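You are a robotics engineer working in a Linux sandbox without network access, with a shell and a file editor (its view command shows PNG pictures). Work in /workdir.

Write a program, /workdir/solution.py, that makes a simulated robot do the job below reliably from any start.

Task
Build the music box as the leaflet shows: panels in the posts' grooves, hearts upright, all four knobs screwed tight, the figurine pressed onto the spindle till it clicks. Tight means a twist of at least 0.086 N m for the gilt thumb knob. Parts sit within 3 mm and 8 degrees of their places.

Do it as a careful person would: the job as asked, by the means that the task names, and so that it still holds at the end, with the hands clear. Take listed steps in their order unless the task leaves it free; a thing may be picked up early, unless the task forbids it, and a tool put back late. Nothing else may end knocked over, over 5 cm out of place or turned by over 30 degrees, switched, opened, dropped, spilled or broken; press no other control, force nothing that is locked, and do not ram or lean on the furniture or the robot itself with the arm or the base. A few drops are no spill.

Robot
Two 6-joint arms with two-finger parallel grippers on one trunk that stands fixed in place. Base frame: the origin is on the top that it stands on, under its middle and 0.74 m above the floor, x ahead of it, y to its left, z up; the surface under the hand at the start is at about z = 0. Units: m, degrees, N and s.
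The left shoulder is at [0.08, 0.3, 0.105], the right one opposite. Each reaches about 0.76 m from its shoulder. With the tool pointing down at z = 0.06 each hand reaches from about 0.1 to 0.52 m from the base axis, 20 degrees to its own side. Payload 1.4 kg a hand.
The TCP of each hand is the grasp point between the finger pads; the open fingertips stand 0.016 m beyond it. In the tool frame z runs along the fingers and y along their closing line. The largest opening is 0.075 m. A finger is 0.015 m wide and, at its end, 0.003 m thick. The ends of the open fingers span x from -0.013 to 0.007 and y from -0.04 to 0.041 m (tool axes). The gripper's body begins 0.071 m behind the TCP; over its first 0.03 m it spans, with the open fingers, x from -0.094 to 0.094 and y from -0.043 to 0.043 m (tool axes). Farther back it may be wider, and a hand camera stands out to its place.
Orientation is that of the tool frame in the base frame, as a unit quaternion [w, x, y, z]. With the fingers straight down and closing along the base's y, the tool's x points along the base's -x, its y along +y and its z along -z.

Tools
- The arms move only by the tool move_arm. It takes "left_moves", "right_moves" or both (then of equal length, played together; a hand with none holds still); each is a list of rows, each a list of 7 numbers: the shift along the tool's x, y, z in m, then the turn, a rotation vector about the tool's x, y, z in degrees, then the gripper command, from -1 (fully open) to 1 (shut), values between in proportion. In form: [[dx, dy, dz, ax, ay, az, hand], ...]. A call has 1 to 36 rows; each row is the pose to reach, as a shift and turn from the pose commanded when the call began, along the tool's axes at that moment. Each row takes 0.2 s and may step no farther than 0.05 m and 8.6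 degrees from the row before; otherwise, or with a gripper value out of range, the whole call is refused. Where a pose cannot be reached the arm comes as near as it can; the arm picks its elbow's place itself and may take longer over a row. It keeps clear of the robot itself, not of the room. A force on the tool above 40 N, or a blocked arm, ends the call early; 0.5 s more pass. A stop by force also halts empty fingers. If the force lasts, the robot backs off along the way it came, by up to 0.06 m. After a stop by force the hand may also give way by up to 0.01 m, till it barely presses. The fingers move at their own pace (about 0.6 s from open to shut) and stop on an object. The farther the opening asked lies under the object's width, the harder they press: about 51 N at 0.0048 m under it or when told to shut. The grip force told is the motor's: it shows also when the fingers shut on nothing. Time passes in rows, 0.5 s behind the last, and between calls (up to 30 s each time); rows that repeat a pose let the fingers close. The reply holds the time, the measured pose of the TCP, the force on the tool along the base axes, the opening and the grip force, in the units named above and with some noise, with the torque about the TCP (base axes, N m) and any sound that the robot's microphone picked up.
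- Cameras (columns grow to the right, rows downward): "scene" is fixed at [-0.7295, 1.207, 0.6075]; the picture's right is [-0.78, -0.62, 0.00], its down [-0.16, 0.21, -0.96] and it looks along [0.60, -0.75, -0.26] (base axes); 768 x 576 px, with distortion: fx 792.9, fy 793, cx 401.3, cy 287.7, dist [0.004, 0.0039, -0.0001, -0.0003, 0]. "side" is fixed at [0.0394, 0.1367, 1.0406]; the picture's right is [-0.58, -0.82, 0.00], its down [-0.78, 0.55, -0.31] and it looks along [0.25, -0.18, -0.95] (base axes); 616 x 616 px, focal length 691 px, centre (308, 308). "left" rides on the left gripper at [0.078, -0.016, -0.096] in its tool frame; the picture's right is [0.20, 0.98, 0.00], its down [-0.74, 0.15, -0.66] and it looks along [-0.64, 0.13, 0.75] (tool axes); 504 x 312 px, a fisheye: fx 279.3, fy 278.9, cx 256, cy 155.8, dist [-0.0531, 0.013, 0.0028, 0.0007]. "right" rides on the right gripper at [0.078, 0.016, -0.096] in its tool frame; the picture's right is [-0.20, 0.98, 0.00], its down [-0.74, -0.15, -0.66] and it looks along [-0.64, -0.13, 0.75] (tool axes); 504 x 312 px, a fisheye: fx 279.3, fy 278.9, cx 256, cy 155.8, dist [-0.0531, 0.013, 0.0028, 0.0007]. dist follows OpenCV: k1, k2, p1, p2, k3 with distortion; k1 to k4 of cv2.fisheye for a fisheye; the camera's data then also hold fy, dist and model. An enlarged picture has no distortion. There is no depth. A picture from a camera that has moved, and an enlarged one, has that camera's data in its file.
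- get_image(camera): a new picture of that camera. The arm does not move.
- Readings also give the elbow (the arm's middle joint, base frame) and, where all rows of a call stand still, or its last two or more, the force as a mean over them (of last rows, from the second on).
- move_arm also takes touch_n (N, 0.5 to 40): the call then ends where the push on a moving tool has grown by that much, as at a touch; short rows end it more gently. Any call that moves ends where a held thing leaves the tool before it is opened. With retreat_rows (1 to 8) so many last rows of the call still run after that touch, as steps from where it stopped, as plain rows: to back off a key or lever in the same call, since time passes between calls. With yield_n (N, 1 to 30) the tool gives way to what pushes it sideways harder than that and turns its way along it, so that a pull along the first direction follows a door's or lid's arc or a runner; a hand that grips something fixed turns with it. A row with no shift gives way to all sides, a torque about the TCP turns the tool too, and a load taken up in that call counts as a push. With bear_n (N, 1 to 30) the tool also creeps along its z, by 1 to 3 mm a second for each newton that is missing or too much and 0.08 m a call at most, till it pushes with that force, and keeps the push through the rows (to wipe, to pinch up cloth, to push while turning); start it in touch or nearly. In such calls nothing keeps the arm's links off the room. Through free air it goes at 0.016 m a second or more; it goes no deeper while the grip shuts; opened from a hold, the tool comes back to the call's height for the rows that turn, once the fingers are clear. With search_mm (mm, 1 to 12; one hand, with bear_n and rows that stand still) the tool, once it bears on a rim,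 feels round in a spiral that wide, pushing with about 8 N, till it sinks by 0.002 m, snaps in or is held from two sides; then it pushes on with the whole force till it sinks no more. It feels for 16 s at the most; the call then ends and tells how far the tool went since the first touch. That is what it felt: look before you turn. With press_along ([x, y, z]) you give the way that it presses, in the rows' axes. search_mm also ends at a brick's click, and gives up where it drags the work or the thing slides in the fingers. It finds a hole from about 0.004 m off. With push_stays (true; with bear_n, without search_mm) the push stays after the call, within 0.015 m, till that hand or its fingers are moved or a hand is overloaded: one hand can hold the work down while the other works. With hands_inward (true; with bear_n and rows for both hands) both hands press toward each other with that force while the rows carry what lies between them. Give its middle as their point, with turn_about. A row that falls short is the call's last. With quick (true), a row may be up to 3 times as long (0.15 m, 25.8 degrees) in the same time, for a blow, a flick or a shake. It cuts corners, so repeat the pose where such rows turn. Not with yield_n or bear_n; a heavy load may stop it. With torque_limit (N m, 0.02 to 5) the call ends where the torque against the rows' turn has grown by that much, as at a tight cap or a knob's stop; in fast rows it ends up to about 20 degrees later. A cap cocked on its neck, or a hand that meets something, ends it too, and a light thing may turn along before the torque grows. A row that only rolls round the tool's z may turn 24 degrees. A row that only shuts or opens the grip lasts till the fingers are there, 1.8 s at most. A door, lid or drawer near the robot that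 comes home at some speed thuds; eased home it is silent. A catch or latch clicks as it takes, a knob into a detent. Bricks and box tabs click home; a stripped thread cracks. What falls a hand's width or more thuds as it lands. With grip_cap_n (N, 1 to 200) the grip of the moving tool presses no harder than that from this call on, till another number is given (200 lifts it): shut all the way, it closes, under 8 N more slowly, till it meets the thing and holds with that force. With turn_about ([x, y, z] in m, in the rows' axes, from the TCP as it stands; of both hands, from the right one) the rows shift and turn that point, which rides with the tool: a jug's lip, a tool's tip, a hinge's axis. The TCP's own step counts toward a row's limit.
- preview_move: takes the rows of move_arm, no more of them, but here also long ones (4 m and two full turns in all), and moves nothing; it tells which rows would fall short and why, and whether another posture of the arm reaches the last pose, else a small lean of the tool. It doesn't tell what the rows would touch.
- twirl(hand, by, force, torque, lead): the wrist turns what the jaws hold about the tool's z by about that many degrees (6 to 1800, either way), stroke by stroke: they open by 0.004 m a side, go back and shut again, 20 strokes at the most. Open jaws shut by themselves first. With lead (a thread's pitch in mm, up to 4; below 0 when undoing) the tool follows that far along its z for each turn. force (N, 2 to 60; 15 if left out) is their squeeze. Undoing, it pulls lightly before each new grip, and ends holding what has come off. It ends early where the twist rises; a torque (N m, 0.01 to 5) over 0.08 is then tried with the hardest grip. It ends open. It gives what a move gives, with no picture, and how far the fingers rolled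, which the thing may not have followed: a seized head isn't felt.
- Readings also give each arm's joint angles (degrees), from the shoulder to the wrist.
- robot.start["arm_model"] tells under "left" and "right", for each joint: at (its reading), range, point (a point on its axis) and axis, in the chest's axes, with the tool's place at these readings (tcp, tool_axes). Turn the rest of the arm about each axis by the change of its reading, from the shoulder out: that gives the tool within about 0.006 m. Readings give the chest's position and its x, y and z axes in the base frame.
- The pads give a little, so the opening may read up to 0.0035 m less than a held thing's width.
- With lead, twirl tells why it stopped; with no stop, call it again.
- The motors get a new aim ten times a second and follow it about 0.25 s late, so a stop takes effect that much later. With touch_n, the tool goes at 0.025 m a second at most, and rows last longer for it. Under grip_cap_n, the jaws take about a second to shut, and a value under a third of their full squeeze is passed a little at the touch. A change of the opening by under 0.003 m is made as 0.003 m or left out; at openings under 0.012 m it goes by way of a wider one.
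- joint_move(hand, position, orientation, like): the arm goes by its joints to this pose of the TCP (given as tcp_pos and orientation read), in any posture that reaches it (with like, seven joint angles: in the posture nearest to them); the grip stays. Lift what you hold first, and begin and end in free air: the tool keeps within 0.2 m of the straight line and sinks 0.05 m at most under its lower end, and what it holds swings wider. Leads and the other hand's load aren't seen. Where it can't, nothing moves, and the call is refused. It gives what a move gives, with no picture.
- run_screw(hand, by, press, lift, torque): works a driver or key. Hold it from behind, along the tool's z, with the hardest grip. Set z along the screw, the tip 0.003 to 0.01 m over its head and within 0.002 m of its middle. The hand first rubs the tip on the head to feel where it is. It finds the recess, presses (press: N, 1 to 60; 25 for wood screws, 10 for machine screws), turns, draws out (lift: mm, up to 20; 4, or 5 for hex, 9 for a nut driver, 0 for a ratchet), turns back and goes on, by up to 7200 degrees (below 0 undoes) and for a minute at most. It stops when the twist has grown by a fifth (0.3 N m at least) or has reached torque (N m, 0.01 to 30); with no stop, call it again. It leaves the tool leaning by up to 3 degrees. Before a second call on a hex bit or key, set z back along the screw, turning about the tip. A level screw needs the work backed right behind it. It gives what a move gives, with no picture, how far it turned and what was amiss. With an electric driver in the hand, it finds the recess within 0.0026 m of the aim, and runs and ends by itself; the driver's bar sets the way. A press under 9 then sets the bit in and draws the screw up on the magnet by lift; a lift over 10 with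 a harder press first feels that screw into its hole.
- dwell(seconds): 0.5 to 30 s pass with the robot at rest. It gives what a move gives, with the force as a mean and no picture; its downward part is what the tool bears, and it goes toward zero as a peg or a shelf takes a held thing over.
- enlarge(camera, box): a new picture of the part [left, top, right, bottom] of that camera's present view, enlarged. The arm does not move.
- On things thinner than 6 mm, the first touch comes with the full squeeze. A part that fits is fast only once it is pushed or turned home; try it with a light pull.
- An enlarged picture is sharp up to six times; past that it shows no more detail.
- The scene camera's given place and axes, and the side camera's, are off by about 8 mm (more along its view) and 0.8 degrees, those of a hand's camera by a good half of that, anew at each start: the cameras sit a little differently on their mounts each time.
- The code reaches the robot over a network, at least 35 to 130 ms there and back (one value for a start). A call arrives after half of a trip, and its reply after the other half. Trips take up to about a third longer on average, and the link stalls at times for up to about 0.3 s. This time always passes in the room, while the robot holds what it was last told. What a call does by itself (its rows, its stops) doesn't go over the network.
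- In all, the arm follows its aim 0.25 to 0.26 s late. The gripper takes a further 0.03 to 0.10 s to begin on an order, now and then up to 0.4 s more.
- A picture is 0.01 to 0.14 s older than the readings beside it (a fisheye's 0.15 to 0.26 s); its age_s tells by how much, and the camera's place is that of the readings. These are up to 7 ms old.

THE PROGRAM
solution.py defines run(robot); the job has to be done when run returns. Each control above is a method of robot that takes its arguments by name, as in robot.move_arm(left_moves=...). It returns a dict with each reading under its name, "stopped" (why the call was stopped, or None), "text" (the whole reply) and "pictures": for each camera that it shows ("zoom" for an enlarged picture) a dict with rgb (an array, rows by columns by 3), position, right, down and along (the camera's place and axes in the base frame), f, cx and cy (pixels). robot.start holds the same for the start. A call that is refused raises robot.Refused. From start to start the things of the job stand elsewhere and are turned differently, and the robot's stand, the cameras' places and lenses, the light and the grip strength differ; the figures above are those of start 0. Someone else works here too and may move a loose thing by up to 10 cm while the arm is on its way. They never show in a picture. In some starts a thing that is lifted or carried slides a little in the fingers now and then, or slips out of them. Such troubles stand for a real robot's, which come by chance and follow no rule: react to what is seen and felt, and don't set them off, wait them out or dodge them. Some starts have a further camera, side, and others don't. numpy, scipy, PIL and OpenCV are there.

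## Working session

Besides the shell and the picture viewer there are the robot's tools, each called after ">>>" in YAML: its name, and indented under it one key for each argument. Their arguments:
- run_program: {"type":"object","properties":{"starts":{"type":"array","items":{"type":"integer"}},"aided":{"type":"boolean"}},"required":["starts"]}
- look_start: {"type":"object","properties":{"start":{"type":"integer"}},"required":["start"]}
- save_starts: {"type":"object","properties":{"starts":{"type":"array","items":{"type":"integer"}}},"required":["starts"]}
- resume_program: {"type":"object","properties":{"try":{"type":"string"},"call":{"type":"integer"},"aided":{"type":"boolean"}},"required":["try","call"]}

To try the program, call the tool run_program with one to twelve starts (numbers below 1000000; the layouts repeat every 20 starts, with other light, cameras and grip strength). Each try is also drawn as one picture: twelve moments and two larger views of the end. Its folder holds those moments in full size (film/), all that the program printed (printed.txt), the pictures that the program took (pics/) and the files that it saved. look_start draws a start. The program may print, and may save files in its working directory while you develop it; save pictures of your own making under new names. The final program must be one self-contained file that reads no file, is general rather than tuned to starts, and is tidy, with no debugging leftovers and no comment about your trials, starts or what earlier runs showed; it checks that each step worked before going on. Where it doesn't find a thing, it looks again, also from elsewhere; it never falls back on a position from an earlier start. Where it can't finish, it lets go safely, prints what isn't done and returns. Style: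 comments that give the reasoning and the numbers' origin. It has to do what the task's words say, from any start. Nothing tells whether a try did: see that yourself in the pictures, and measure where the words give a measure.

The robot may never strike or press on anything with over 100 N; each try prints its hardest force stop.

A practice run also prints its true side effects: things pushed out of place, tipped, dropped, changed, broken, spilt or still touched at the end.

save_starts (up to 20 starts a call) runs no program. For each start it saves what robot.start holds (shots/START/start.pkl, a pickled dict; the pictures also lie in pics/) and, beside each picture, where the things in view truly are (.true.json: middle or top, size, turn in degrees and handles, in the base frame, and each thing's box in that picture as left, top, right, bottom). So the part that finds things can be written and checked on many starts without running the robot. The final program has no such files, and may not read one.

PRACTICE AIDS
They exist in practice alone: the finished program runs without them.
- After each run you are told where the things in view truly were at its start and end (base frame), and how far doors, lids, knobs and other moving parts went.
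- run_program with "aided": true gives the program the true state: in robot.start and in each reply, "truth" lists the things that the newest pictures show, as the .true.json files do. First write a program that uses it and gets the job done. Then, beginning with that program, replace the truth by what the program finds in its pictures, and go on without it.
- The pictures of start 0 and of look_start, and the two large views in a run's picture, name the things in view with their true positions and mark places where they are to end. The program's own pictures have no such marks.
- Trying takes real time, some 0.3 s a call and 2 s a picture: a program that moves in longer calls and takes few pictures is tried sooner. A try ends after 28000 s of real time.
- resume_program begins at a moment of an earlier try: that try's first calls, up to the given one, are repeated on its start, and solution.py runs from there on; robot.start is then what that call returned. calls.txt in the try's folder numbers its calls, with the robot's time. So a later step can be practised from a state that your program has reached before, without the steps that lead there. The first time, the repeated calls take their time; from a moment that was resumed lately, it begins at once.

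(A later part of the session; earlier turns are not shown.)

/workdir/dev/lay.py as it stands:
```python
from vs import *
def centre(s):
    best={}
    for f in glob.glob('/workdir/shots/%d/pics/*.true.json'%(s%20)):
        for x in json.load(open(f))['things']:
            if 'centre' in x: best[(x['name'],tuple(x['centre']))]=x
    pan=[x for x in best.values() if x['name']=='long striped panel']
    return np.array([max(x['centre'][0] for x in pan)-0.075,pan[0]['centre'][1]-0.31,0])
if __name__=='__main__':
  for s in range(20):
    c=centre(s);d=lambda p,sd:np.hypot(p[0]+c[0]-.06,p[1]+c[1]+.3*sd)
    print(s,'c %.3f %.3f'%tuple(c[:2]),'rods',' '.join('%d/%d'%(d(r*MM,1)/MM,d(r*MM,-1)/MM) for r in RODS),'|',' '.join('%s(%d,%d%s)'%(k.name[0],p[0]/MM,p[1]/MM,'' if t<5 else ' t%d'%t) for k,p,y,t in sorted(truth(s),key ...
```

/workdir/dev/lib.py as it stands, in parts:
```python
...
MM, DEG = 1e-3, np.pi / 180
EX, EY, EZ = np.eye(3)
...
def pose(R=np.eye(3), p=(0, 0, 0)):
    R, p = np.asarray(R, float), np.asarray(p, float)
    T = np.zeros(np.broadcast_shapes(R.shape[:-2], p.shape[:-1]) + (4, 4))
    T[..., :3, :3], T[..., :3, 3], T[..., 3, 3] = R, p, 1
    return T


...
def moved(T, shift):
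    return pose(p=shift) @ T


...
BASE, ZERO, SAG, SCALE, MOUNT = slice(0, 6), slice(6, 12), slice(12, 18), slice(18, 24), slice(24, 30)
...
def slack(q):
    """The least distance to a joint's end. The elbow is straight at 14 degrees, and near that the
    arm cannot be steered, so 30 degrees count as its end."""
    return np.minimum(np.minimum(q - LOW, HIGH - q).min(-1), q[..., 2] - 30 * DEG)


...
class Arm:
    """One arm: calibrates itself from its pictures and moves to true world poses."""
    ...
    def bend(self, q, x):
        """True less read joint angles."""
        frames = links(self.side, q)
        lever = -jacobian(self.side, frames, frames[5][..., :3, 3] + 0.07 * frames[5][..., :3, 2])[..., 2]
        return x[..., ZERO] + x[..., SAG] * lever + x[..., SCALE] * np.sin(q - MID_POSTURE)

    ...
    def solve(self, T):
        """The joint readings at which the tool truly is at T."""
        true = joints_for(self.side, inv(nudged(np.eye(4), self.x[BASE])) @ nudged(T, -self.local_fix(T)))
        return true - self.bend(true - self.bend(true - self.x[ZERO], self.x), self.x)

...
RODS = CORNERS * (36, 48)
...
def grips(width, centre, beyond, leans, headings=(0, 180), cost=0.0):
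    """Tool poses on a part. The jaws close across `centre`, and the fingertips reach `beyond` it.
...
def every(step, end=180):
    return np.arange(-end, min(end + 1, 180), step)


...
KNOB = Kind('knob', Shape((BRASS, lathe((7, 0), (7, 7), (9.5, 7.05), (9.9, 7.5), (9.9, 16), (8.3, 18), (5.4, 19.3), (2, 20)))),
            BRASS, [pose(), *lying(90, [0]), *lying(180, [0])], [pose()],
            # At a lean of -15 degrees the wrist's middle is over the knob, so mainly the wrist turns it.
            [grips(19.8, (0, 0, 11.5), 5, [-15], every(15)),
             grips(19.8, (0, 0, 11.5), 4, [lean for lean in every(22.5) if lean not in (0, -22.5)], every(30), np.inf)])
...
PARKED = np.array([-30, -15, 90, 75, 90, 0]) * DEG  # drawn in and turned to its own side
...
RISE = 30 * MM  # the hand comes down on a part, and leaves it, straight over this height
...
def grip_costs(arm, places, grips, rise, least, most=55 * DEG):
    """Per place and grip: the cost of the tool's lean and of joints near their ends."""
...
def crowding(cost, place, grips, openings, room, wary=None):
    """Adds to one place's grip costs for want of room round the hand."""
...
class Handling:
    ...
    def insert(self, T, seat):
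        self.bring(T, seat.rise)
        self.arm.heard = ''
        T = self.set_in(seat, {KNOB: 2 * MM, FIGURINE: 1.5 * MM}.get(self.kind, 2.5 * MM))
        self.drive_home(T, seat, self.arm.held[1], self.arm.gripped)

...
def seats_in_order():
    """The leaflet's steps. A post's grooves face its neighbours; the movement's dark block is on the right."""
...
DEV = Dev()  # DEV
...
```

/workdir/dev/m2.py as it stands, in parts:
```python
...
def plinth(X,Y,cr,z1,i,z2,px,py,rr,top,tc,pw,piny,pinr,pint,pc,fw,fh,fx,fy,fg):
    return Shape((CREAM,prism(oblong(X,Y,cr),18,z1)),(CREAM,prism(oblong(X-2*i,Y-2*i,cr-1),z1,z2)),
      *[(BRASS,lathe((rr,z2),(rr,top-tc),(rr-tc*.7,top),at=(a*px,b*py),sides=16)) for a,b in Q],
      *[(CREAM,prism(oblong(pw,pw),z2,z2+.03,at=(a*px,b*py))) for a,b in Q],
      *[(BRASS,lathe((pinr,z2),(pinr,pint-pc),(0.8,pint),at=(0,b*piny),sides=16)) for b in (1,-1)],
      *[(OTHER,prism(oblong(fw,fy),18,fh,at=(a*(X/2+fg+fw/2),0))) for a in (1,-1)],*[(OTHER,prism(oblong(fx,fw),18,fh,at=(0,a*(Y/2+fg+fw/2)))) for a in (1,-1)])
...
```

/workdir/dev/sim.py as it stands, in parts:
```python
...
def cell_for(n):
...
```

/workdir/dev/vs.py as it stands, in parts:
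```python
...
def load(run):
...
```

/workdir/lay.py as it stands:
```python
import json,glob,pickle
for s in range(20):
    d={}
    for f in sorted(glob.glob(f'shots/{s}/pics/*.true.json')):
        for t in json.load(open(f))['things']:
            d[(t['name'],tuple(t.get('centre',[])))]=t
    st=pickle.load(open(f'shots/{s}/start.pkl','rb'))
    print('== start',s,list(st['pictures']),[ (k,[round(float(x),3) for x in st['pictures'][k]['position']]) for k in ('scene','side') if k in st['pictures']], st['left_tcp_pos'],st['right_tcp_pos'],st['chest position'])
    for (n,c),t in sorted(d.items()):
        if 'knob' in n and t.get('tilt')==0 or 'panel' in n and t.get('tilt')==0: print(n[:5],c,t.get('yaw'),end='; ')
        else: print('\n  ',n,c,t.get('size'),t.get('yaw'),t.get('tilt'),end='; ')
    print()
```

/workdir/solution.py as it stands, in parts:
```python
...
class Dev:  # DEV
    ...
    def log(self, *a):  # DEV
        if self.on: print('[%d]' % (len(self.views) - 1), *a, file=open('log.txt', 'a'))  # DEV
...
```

```bash
cd /workdir; cp solution.py sol_026.py; cat > dev/sm.sh <<'E'
# short summary of a run's log
for r in "$@"; do echo "=== $r"; grep -v -e 'settled after' -e plinth -e '^\[[0-9-]*\] found' -e closed -e feel -e grooves -e 'sink: 0' -e spot -e span /workdir/runs/$r/log.txt | cut -c1-${W:-110}; done
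E
sh dev/sm.sh 026_start0 | grep -v -e state | awk '{printf "%s | ", $0} /== plan/ {printf "\n"}' | cut -c1-700
```

```text
=== 026_start0 | [19]   closely 0.48 | [19] == plan movement left 4.3 regrip lean 15 > 15 t=84 | 
[21] == plan movement left 4.3 regrip lean 15 > 14 t=110 | 
[22] == plan movement right 0.2 seat lean 7 > 8 t=123 | 
[24] == plan movement right 0.1 seat lean 8 > 8 t=143 | 
[26] engage: sank 1.8 off [ 0.5  0.6 -0.  -0.3 -0.3] [-1.1 -0.9  2.4] | [26] engage: sank 4.4 off [-0.6  0.2  0.2 -0.4 -0.2] [-4.  -1.9 -1.2] | [27] seen 0.59 [-0.4  0.1 -0.4 -0.1  0.1 -0. ] | [27] == plan post right 0.6 seat lean 20 > 20 t=164 | 
[29] == plan post right 0.4 seat lean 21 > 20 t=178 | 
[31] engage: sank 5.3 off [-0.1  0.2  0.3 -0.3  0.2] [-1.8 -1.1  0.7] | [32] seen 0.57 [ 0.2  0.   0.2 -0.  -0.1  0.5] | [32] == plan post right 0.6 seat lean 20 > 20 t=203 | 
[34] == plan post right 0.4 seat lean 20 > 20 t=215 | 
[36] engage: sank 4.8 off [ 0.2  0.9  0.5 -0.4  0.8] [ 0.5 -1.6  0.2] | [36] sink: 1 left 54.4 [ 0.3  0.5 -0.2] | [36] sink: 2 left 53.2 [0.3 0.  5.7] | [36] sink: 3 left 52.9 [-1.6 -1.6  4.1] | [36] sink: 4 left 52.8 [-1.4 -1.5  4.3] | [39] seen 0.64 [ 0.4 -0.  -0.2 -0.1 -0.  -0.5] | [39] == plan post right 0.4 seat lean 10 > 10 t=258 | 
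[41] == plan post right 0.3 seat lean 10 > 10 t=269 | 
[43] engage: sank 0.3 off [ 0.6  0.1  0.1 -0.2  0.1] [-3.8 -2.1  1.2] | [43] engage: sank 3.6 off [ 0.2 -0.5  0.4 -0.8  0.2] [-4.5 -2.2 -3. ] | [43] sink: 1 left 54.1 [-2.7 -1.3  1.8] | [43] sink: 2 left 53.8 [1.5 0.3 6.2] | [43] sink: 3 left 53.8 [0.4 0.6 6.9] | [43] sink: 4 left 53.8 [-0.5 -0.5  4. ] | [46] seen 0.68 [ 0.9  0.1  3.  -0.1 -0.1  3.2] | [47] sink: 1 left 0.2 [2.4 1.5 6.6] | [48] seen 0.62 [ 0.1  0.1  0.5 -0.   0.   0.2] | [48] == plan post left 2.9 seat lean 40 > 40 t=327 | 
[50] == plan post left 2.1 seat lean 39 > 39 t=346 | 
[52] engage: sank -2.1 off [ 0.2  0.5  0.1 -0.  -0.3] [ 0.4 -0.4  1.5] | [52] engage: sank 1.7 off [-0.2  0.1 -0.3 -0.1 -0.3] [0.  0.3 2.1] | [52] engage: sank -1.4 off [ 0.3  3.7  0.5 -0.2 -0. ] [0.7 0.8 1. ] | [52] engage: sank 4.0 off [-0.1 -0.4 -0.5 -0.1 -0.3] [-0.2  0.5  1. ] | [52] sink: 1 left 58.2 [-0.9  4.3 -1. ] | [52] sink: 2 left 58.2 [-0.3  3.7 -0.8] | [52] sink: 3 left 56.0 [-1.3  1.7  1.4] | [52] sink: 4 left 53.4 [ 0.3 -0.8  3.4] | [55] seen 0.61 [-0.3  0.   2.5 -0.2  0.6  2.6] | [57] seen 0.56 [ 0.  -0.3 -0.3 -0.  -0.1 -2.3] | [57] == plan long panel left 1.2 seat lean 23 > 23 t=423 | 
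[59] == plan long panel left 0.8 seat lean 22 > 23 t=436 | 
[61] engage: sank -0.2 off [ 0.2  0.2 -0.2  0.4  0.5] [-1.9  2.8  3.6] | [61] engage: sank -0.0 off [ 0.3 -0.1 -0.2  0.4  0.6] [-1.3  1.1  4.8] | [61] engage: sank -0.2 off [ 0.4 -0.5 -0.3  0.4  0.5] [-4.4  4.7  1.1] | [61] engage: sank 0.1 off [ 0.5 -0.1 -0.3  0.3  0.5] [-1.3  1.5  4.7] | [63] engage: sank 1.0 off [-0.2 -0.2 -0.2 -0.   0.2] [-0.1  1.2  2.6] | [63] engage: sank 2.0 off [ 0.4 -0.5 -0.4 -0.2  0.3] [ 0.1  1.  -3. ] | [63] engage: sank 2.8 off [-0.3  0.2 -0.4 -0.2  0.3] [-1.7  2.7 -0.7] | [64] seen 0.38 [ 0.4  0.6  2.7  1.2 -0.5  0.7] | [66] seen 0.56 [ 0.2 -0.8 -0.   0.1  0.3  0.5] | [66] == plan long panel left 2.0 seat lean 30 > 30 t=489 | 
[68] == plan long panel left 1.5 seat lean 30 > 30 t=503 | 
[70] engage: sank 1.7 off [-0.7  0.6  0.1 -0.2  0.5] [-3.8  2.5 -1.3] | [70] engage: sank 4.8 off [-0.5  0.2 -0.2 -0.5  0.6] [-2.3  1.9  1.1] | [71] seen 0.33 [ 0.   0.3  2.3  0.4 -0.2  0.5] | [73] seen 0.53 [ 0.4 -1.1  0.1 -0.1 -0.1  0.3] | [73] == plan short panel left 1.3 seat lean 22 > 22 t=531 | 
[75] == plan short panel left 0.9 seat lean 22 > 22 t=542 | 
[77] engage: sank -1.0 off [-0.2 -0.1  0.2  0.1 -0.5] [-3.6  4.3  1.5] | [77] engage: sank -1.1 off [-1.2 -0.1  0.3  0.5 -0.6] [ 4.7 -5.3  3.9] | [77] engage: sank -1.5 off [-1.4  0.8  0.4  0.4 -0.6] [-1.1  3.1 -3. ] | [77] engage: sank -0.6 off [-2.4  0.5  0.3  0.5 -0.8] [-1.8  3.4  1.8] | [79] engage: sank -0.7 off [ 0.2 -0.1  0.   0.5 -0.4] [-0.8  0.3  2.2] | [79] engage: sank 2.4 off [-0.3  0.9 -0.1  0.2 -0.3] [ 0.9 -0.8 -2.2] | [79] engage: sank 5.4 off [ 0.4  0.1 -0.3  0.1 -0.2] [ 3.3 -3.8  0.1] | [79] sink: 1 left 1.1 [ 1.1 -2.1  6.5] | [79] sink: 2 left 1.4 [ 5.3 -4.9  1.9] | [79] sink: 3 left 1.4 [ 2.8 -3.1  0.8] | [79] sink: 4 left 1.1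 [0.  0.4 4.5] | [82] seen 0.45 [ 1.5 -0.4  0.2
[84] == plan short panel right 1.5 seat lean 37 > 39 t=637 | 
[86] engage: sank 0.8 off [-0.3  0.  -0.   0.2  0.5] [-3.5 -1.9  2.7] | [86] engage: sank 0.7 off [-1.2 -0.6 -0.1  0.3  0.7] [-3.6 -2.8  2.3] | [86] engage: sank 0.8 off [-2.2 -0.8 -0.   0.5  0.5] [-2.2 -0.7  3.7] | [86] engage: sank 6.1 off [-0.7  0.5  0.7 -0.4  0.6] [ 0.2 -0.3  0.9] | [87] seen 0.37 [ 0.1  0.5  0.2 -0.4 -0.2 -0. ] | [87] == plan deck right 0.3 seat lean 8 > 7 t=670 | 
[89] == plan deck right 0.3 seat lean 8 > 8 t=681 | 
[91] engage: sank 3.7 off [-0.2 -0.   0.1 -0.5  0.1] [-0.5  0.2  1.6] | [91] sink: 1 left 12.1 [-1.5 -1.2  4.9] | [91] sink: 2 left 11.9 [ 0.4 -1.   6.2] | [91] sink: 3 left 11.9 [-1.6 -0.9  5.5] | [91] sink: 4 left 11.9 [-2.6 -3.   4.1] | [94] seen 0.56 [-0.1  0.5 -0.2 -0.   0.1 -0.3] | [94] == plan knob right 0.3 seat lean 15 > 15 t=722 | 
[96] == plan knob right 0.3 seat lean 16 > 14 t=736 | 
[98] engage: sank 3.1 off [ 0.2  0.2  0.1 -0.4  0.2] [-2.  -2.6  0.5] | [99] seen 0.72 [-0.6  0.4 -0.3 -1.5 -0.1 -4.8] | [99] tighten 5.71372154195344 stopped in row 4 (right hand): the torque grew by the amount asked; the commande | [99] last [0.11, -0.06, 0.19] 29.3 | [100] seen 0.61 [-0.8 -0.1  0.1  0.2 -1.2 -0.4] | [100] == plan knob right 0.3 seat lean 14 > 15 t=895 | 
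[102] == plan knob right 0.2 seat lean 16 > 14 t=907 | 
[104] engage: sank 3.1 off [ 0.1  0.5  0.6 -0.6 -0. ] [-3.1 -3.6  0.2] | [105] seen 0.71 [-0.5  0.9 -0.5 -1.4 -0.1 -4. ] | [105] tighten 5.709013920756463 stopped in row 3 (right hand): the torque grew by the amount asked; the comman | [105] last [0.09, -0.01, 0.26] 30.7 | [106] seen 0.60 [-0.7  0.7  0.2  0.8 -1.  -0.5] | [106] == plan knob right 0.5 seat lean 15 > 15 t=1067 | 
[108] == plan knob right 0.4 seat lean 16 > 15 t=1080 | 
[110] engage: sank 2.3 off [ 0.2  0.5  0.2 -0.1 -0.5] [-1.1 -1.6  1.1] | [111] seen 0.57 [ 0.1  0.3 -0.6 -1.2 -0.5  0.1] | [111] tighten 5.62442333601876 stopped in row 3 (right hand): the torque grew by the amount asked; the command | [111] last [0.07, -0.01, 0.16] 30.1 | [112] seen 0.61 [ 0.1  0.6 -0.1  0.7 -1.2  3. ] | [112] == plan knob right 1.3 seat lean 15 > 15 t=1245 | 
[114] == plan knob right 1.3 seat lean 16 > 14 t=1258 | 
[116] engage: sank 4.6 off [ 0.3  0.6  0.3 -0.6 -0.6] [-6.2 -5.  -2.1] | [117] seen 0.67 [ 0.2  0.2 -0.2 -1.3 -0.6 -0.4] | [117] tighten 5.082470721739335 stopped in row 4 (right hand): the torque grew by the amount asked; the comman | [117] last [0.09, -0.01, 0.21] 33.9 | [118] seen 0.66 [-0.4 -0.   0.5  0.4 -1.3 -0.9] | [118] == plan figurine right 6.0 regrip lean 40 > 44 t=1430 | 
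[120] == plan figurine right 5.2 regrip lean 41 > 43 t=1443 | 
[121] == plan figurine right 0.3 seat lean 15 > 15 t=1458 | 
[123] == plan figurine right 0.2 seat lean 15 > 14 t=1473 | 
[125] engage: sank 4.0 off [ 0.5  0.4  0.4 -0.6  0.4] [-1.9 -1.6  0.5] | [125] press 5 left 0.8 [2.4 1.9 9.9] [ 0.8  0.7 -0.8  0.5 -0.8  0.4] | [125] press 9 left 0.1 [ 2.7  2.3 14.2] [ 0.9  0.7 -0.1  0.3 -0.5  0.3] | [125] HEARD ['heard: snap'] | [125] press 13 left -1.5 [ 1.6  1.  16.9] [ 1.   0.7  1.5  0.3 -0.5  0.3] | [126] seen 0.27 [-0.4 -0.   0.5 -0.   0.9  0.5] | 
```

View /workdir/runs/026_start0/film.png

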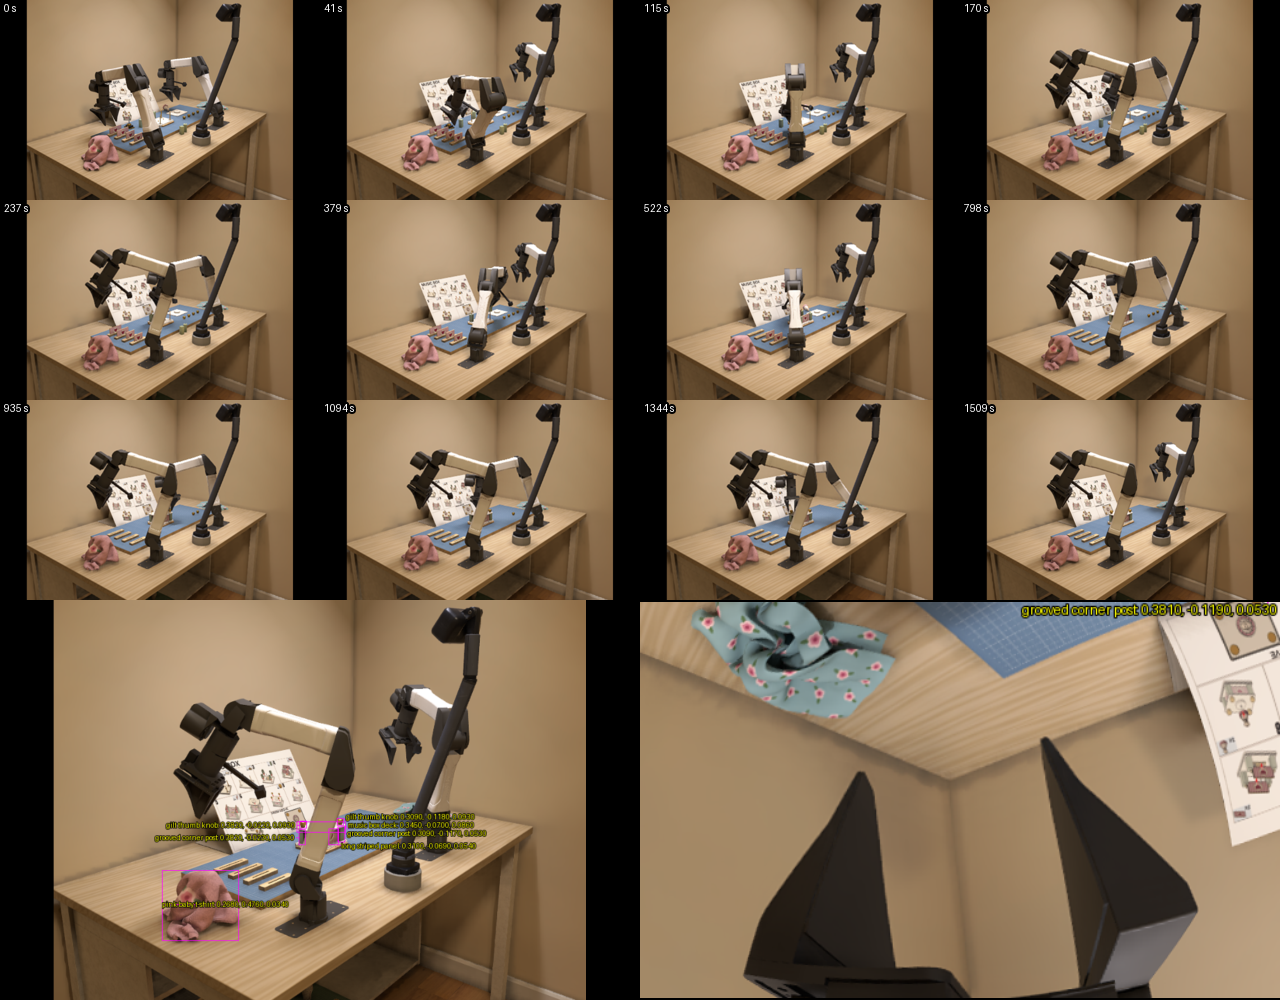

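```bash
cd /workdir; sh dev/sm.sh 026_start1 | grep -e plan -e trouble -e HEARD -e state| tail -32 | cut -c1-100; cat dev/sim.py | head -60
```

```text
[90] == plan knob right 1.1 seat lean 15 > 15 t=760
[92] == plan knob right 1.0 seat lean 16 > 14 t=772
[96] state 456
[96] == plan knob right 5.4 regrip lean 15 > 15 t=944
[98] == plan knob right 5.2 regrip lean 17 > 15 t=958
[99] state 471
[99] == plan knob left 1.1 seat lean 15 > 15 t=974
[101] == plan knob left 1.0 seat lean 16 > 14 t=995
[105] state 565
[105] == plan knob right 6.0 regrip lean 15 > 15 t=1174
[107] == plan knob right 5.8 regrip lean 16 > 15 t=1195
[108] state 583
[108] == plan knob left 1.7 seat lean 15 > 15 t=1210
[110] == plan knob left 1.7 seat lean 15 > 14 t=1229
[114] state 675
[114] !! trouble Trouble('no grip on the knob leads to its place')
[114] state 675
[114] !! trouble Trouble('no grip on the knob leads to its place')
[114] state 675
[114] !! trouble Trouble('no grip on the knob leads to its place')
[114] state 675
[114] !! trouble Trouble('no grip on the knob leads to its place')
[114] state 675
[114] !! trouble Trouble('no grip on the knob leads to its place')
[114] state 675
[114] !! trouble Trouble('no grip on the knob leads to its place')
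[114] state 675
[114] !! trouble Trouble('no grip on the knob leads to its place')
[114] state 675
[114] !! trouble Trouble('no grip on the knob leads to its place')
[114] state 675
[114] !! trouble Trouble('no grip on the knob leads to its place')
# offline planner test on true layouts
from vs import *
from lay import centre
import time,os
class R:
    def __init__(s,n): s.start=pickle.load(open('/workdir/shots/%d/start.pkl'%n,'rb'))
def cell_for(n):
    c=Cell(R(n));c.surveyed=True;ce=centre(n)
    for a in c.arms: a.x[:3]=a.foot[:3,3]-ce;a.reply={'t':0}
    for k,p,yaw,tilt in truth(n):
        if k is FIGURINE and n!=10: Rr=spin(2,yaw*DEG)@spin(1,tilt*DEG)
        elif tilt>5: Rr=spin(2,yaw*DEG)@spin(0,-tilt*DEG)
        else: Rr=spin(2,yaw*DEG)
        T=moved(Rr,p-apply(Rr,k.shape.middle[None])[0])
        if k is FIGURINE:
            low=apply(T,k.shape.corners);T=moved(T,(ground(low)-low[:,2]).max()*EZ)
        c.parts.append(Part(k,T))
        if k in IN_STAND: c.stands.append(T)
    return c
if __name__=='__main__':
  for n in map(int,sys.argv[1:]):
    c=cell_for(n);line='%d:'%n;t=time.time()
    for group in seats_in_order():
        for seat in group:
            parts=[p for p in c.parts if p.kind is seat.kind and p.seat is None];line+=' |'+seat.kind.name[0]
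            if not parts: line+='-';continue
            part=parts[0]
            for k in range(5):
                try: arm,g,w,T,s=plan(c,part,[seat])
                except Trouble: line+=' FAIL';break
                lean=lambda P:angle_between((P@g)[:3,2],-EZ)/DEG
                line+=' %s%d>%d'%(arm.name[0].upper(),lean(part.T),lean(T));part.T=T if s or T[2,2]<.9 or part.kind is not FIGURINE else spin(2,0,T[:3,3]*(1,1,0)+MAT_Z*EZ)
                if s: break
            part.seat=seat;part.T=seat.poses[0] if not s else part.T
    print(line if 'A' in os.environ else line[:3]+''.join('|'+x for x in line.split('|') if x[0]=='f' or 'FAIL' in x or x.count('>')>1),'%.0fs'%(time.time()-t),flush=True)
```

```bash
cd /workdir; cat > dev/st.py <<'E'
# load a saved state offline
from vs import *
class R0:
    Refused=KeyError
    def __init__(s,st): s.start=st
def state(run,n):
    st=pickle.load(open('/workdir/runs/%s/state%d.pkl'%(run,n),'rb'))['start']
    steps=seats_in_order();c=DEV.load(R0(st),steps,run,n)
    return c,steps
E
cat > /tmp/t.py <<'E'
import sys;sys.path.insert(0,'/workdir/dev')
from st import *
c,steps=state('026_start1',675)
part=[p for p in c.parts if p.kind is KNOB and not p.seat][0]
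seat=[s for s in steps[5] if not s.part][0]
print(part.T[:3,3],seat.poses[0][:3,3])
n=24;G=KNOB.grips[:n];W=KNOB.widths[:n]
for arm in c.arms:
    print(arm.name,arm.x[:6])
    room=c.room(arm,[part],part.middle,PARKED)
    T=c.plinth@seat.poses[0]
    cost=grip_costs(arm,T[None],G,RISE,3*DEG,42*DEG)[0];print(np.array2string(cost,precision=1))
    print(slack(arm.solve(T@G))/DEG)
    print(slack(arm.solve(moved(T@G,RISE*EZ)))/DEG)
    crowding(cost,T,G,W+4*MM,room);print(cost)
    print(arm.solve(T@G[::3])/DEG)
E
python3 /tmp/t.py
```

```text
[-0.1 -0.2  0. ] [ 0.  -0.   0.1]
right [-0.3 -0.3 -0.  -0.  -0.  -0. ]
[0.6 0.4 0.3 0.3 0.4 0.5 0.8 inf inf inf inf inf inf inf inf inf inf inf inf inf inf inf inf 0.9]
[ 15.1  17.9  19.5  19.7  18.7  16.4  13.    8.6   3.6  -1.8  -7.1 -11.9 -23.5 -38.3 -52.8 -56.8 -42.4 -27.8 -13.6  -9.1  -4.    1.3   6.5  11.2]
[  7.2  10.1  11.8  12.   11.    8.6   5.    0.3  -5.1 -11.1 -17.1 -23.  -28.5 -38.3 -52.8 -56.8 -42.4 -30.6 -25.2 -19.5 -13.5  -7.5  -1.9   3.1]
[0.6 0.4 0.3 0.3 0.4 0.5 0.8 inf inf inf inf inf inf inf inf inf inf inf inf inf inf inf inf 0.9]
[[  41.    34.    63.8   72.9  100.4   39.3]
 [  40.7   32.5   66.4   68.3   89.4   -4.8]
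 [  40.4   34.7   62.6   75.    79.1  -49.3]
 [  40.3   40.    53.8   89.8   75.5  -95.7]
 [  40.4   45.6   44.4  103.9   80.8 -141.5]
 [  40.8   47.7   40.9  108.7   91.7  174.8]
 [  41.1   44.6   46.   101.6  101.9  131. ]
 [  41.2   38.8   55.7   86.7  105.6   85.2]]
left [-0.3  0.3  0.   0.  -0.   0. ]
[inf inf inf inf inf inf inf inf inf inf inf inf inf inf inf inf inf inf inf inf inf inf inf inf]
[  6.5   2.   -3.7 -10.2 -17.8 -28.1 -31.  -33.2 -47.3 -61.7 -47.9 -33.7 -31.8 -29.1 -20.6 -12.4  -5.5   0.4   5.3   9.   11.4  12.3  11.8   9.8]
[ -3.8  -9.9 -20.2 -23.9 -27.5 -30.9 -33.8 -36.  -47.2 -61.7 -47.9 -36.6 -34.6 -31.9 -28.7 -25.  -21.3 -12.3  -5.4  -0.8   1.9   3.    2.4   0.1]
[inf inf inf inf inf inf inf inf inf inf inf inf inf inf inf inf inf inf inf inf inf inf inf inf]
[[  43.7   43.3   48.3   81.5  101.4   44.2]
 [  43.9   50.5   34.9   98.2  106.3   90.1]
 [  43.8   61.9   13.8  119.   102.2  135.9]
 [  43.5   62.3   13.8  123.2   91.8  179.7]
 [  43.2   62.    13.8  119.8   81.1 -136.6]
 [  43.    51.7   32.9  100.4   76.1  -90.7]
 [  43.2   43.7   47.5   82.7   80.1  -44.4]
 [  43.5   41.1   52.3   75.7   90.6    0. ]]
```

```bash
cd /workdir; cat > /tmp/t.py <<'E'
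import sys;sys.path.insert(0,'/workdir/dev')
from st import *
from lay import centre
print(sorted({tuple(np.round(centre(n)[:2],3).tolist()) for n in range(20)}))
xs={}
for d in sorted(glob.glob('/workdir/runs/0*')):
    try: vs=pickle.load(open(d+'/views.pkl','rb'))
    except Exception: continue
    n=int(d.split('start')[1])
    for h in ('right','left'):
        m=[v for v in vs if v['hand']==h and 'x' in v and len(v['x'])==30]
        if len(m)>=7 and len(m)>xs.get((n,h),(0,))[0]: xs[n,h]=(len(m),m[-1]['x'])
out=[]
for (n,h),(k,x) in sorted(xs.items()):
    side=1 if h=='right' else -1
    x=x.copy();x[:3]-=np.array([0.06,-0.3*side,0])-centre(n)
    out.append(x)
    q=np.array([40,35,60,75,90,0])*DEG
    a=Arm.__new__(Arm);a.side=side
    print(n,h[0],k,x[:3]/MM,x[3:6]/DEG,a.bend(q,x)/DEG)
pickle.dump(out,open('/workdir/dev/xs.pkl','wb'))
E
python3 /tmp/t.py
```

```text
[(0.295, -0.17), (0.295, -0.12), (0.295, -0.07), (0.295, 0.03), (0.345, -0.17), (0.345, -0.12), (0.345, -0.07), (0.345, -0.02), (0.345, 0.03)]
0 l 49 [-17.    4.1  -0.1] [-0.1 -1.   0.1] [-0.1  0.7  0.  -4.3 -1.3  0.5]
0 r 78 [ 8.3  0.4 -0.6] [-0.1 -0.7 -0.5] [-0.   0.6  0.1  1.8 -1.9 -3. ]
1 l 81 [-17.4  -0.2   1.3] [ 0.4 -0.5  0.6] [-0.   0.4  0.  -4.2 -1.8 -2.1]
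1 r 34 [-7.8 -2.6 -1.1] [-0.  -0.9 -0.3] [-0.   0.7 -0.3 -1.8 -1.3  0.7]
2 l 58 [21.5 -0.8 -6.7] [-0.3 -0.4 -0.2] [ 0.   0.2 -0.1  5.5  0.1 -2. ]
2 r 81 [ 4.8  2.1 -1.2] [ 0.  -0.9  0.5] [-0.   0.7  0.2  0.7  1.4 -1.1]
3 l 8 [ 4.2 -1.  -1.6] [ 0.  -1.1 -0.1] [ 0.1  0.9  0.1  0.5  0.4 -1.8]
3 r 8 [ 6.2 -3.5 -5. ] [ 0.  -0.5 -0. ] [ 0.   0.2 -0.2  1.7 -0.5  4.3]
4 l 8 [ 7.3 -0.4 -2.2] [-0.1 -1.3 -0.3] [-0.   1.   0.4  0.9  0.7  0.1]
4 r 8 [15.7  3.5 -2.3] [ 0.2 -0.9  0.2] [ 0.   0.6  0.7  2.9  0.5 -3.3]
5 l 8 [-9.4 -0.  -2.9] [ 0.1 -0.8  0.2] [-0.   0.7 -0.5 -2.1 -0.5  0. ]
5 r 8 [-4.9  0.4 -2.6] [ 0.  -1.3 -0. ] [-0.   0.9 -0.2 -1.3 -0.5 -1.7]
6 l 8 [ 2.6 -0.7 -1.4] [ 0.1 -1.1 -0.3] [0.  0.8 0.2 0.1 1.2 0.1]
6 r 8 [ 9.7 -0.6 -2. ] [ 0.1 -1.5  0.5] [-0.   1.   0.2  1.7  1.2  2.8]
9 l 24 [-9.1 -0.7  1.4] [ 0.1 -1.3 -0.2] [-0.1  0.9  0.6 -3.3  0.3 -1. ]
9 r 32 [ 2.8  3.7 -0.3] [ 0.  -0.4  0.5] [ 0.   0.2  0.4  0.3  1.6 -3.3]
10 l 8 [13.1  2.1 -1.6] [ 0.2 -1.  -0.3] [-0.   0.6  0.8  2.   0.1  0.6]
10 r 8 [ 7.  -0.3 -1.6] [-0.  -0.4 -0.4] [ 0.   0.2  0.3  1.3 -1.1  0.1]
12 l 8 [ 9.6  1.  -2.8] [-0.  -0.8 -0.1] [0.  0.5 0.2 1.8 0.2 1.4]
12 r 8 [-11.2   0.5   0.4] [-0.2 -0.7 -0.1] [-0.   0.5  0.  -2.9 -0.4 -2.1]
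16 l 8 [16.8  1.6 -5.9] [-0.2 -0.8 -0.7] [-0.   0.4  0.2  3.5  0.8  0.3]
16 r 8 [ 6.3 -2.1 -4.4] [-0.1 -1.5  0.2] [ 0.1  1.3 -0.6  1.5 -0.1  1.4]
20 l 11 [-17.7   4.9  -1.9] [ 0.  -0.9 -0. ] [-0.2  0.7 -0.6 -3.9 -1.3  0.6]
20 r 27 [ 8.3 -0.4 -1.9] [-0.1 -0.7 -0.3] [-0.1  0.8 -0.2  2.1 -2.  -3.3]
```

```bash
cd /workdir; cat > /tmp/t.py <<'E'
import sys;sys.path.insert(0,'/workdir/dev')
from sim import *
c=cell_for(1)
def setup(ce,off):
    for a in c.arms:
        a.x[:]=0;a.x[:3]=a.foot[:3,3]-np.r_[ce,0]+np.array([4*off*MM,0,0]);a.x[ZERO]=np.array([0,.7,0,off,0,0])*DEG;a.x[4]=-.9*DEG
def span(arm,T,lean):
    G=grips(19.8,(0,0,11.5),5,[lean],np.arange(-180,180,5))[0]
    s=slack(arm.solve(T@G))/DEG;r=slack(arm.solve(moved(T@G,RISE*EZ)))/DEG
    return 5*(s>5).sum(),int(r.max())
for ce in [(.345,.03),(.345,-.02),(.345,-.07),(.295,-.17),(.295,-.07)]:
  for off in (-6,0,6):
    setup(ce,off);line='%s %d:'%(ce,off)
    for at in RODS:
        T=pose(p=(at[0]*MM,at[1]*MM,.083))
        line+=' |'+' '.join('%d/%d'%max(span(a,T,l) for a in c.arms) for l in (-15,-25,-32))
    T=pose(p=(0,0,.0945))
    line+=' fig '+' '.join('%d'%max(np.minimum(slack(a.solve(T@G)),slack(a.solve(moved(T@G,RISE*EZ)))).max()/DEG for a in c.arms) for l in (15,22,30) for G in [grips(40,(0,0,6),3.5,[l,-l],every(15))[0]])
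    print(line)
E
python3 /tmp/t.py
```

```text
(0.345, 0.03) -6: |150/12 160/28 160/38 |115/6 145/24 150/36 |165/14 165/29 165/39 |190/17 180/30 175/39 fig 10 21 34
(0.345, 0.03) 0: |205/20 185/35 180/45 |175/15 170/32 170/44 |220/21 190/35 185/45 |225/23 205/36 195/45 fig 18 28 40
(0.345, 0.03) 6: |225/27 210/41 200/51 |220/24 200/40 190/50 |225/28 215/42 205/51 |225/30 210/42 200/50 fig 25 35 47
(0.345, -0.02) -6: |120/7 150/25 150/37 |150/11 160/27 160/38 |185/16 175/30 175/39 |175/14 170/29 165/39 fig 9 21 33
(0.345, -0.02) 0: |175/16 175/33 175/44 |205/19 185/34 175/45 |220/23 210/36 190/45 |220/22 195/35 190/45 fig 17 28 40
(0.345, -0.02) 6: |220/24 200/40 190/51 |220/27 210/41 200/51 |225/30 215/42 205/50 |225/29 215/42 205/51 fig 25 35 46
(0.345, -0.07) -6: |120/6 145/25 150/37 |170/14 170/29 170/39 |200/18 185/30 180/38 |165/14 165/29 165/39 fig 12 23 34
(0.345, -0.07) 0: |175/16 175/32 170/44 |225/22 195/35 185/45 |225/24 210/36 195/44 |220/21 190/35 185/45 fig 20 30 41
(0.345, -0.07) 6: |220/24 200/40 190/50 |225/29 210/42 205/51 |225/30 210/41 200/49 |225/28 215/42 205/51 fig 27 36 47
(0.295, -0.17) -6: |195/17 180/30 175/39 |210/18 185/29 175/38 |215/17 185/26 175/32 |215/18 190/29 180/36 fig 16 24 33
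(0.295, -0.17) 0: |220/24 210/36 195/44 |225/24 210/35 200/42 |220/22 205/29 190/35 |225/24 210/34 195/41 fig 22 29 37
(0.295, -0.17) 6: |225/30 210/41 200/49 |220/30 210/39 200/46 |225/26 205/33 185/37 |225/29 205/39 195/45 fig 28 34 41
(0.295, -0.07) -6: |160/12 160/28 160/38 |195/17 180/30 175/39 |215/18 190/29 180/36 |190/16 175/30 175/39 fig 15 24 35
(0.295, -0.07) 0: |205/20 185/35 185/45 |225/24 210/36 195/44 |220/24 210/34 200/41 |225/23 205/36 190/45 fig 22 30 40
(0.295, -0.07) 6: |220/27 210/41 200/51 |225/30 210/41 200/50 |225/29 205/39 195/45 |225/28 215/42 205/51 fig 28 36 46
```

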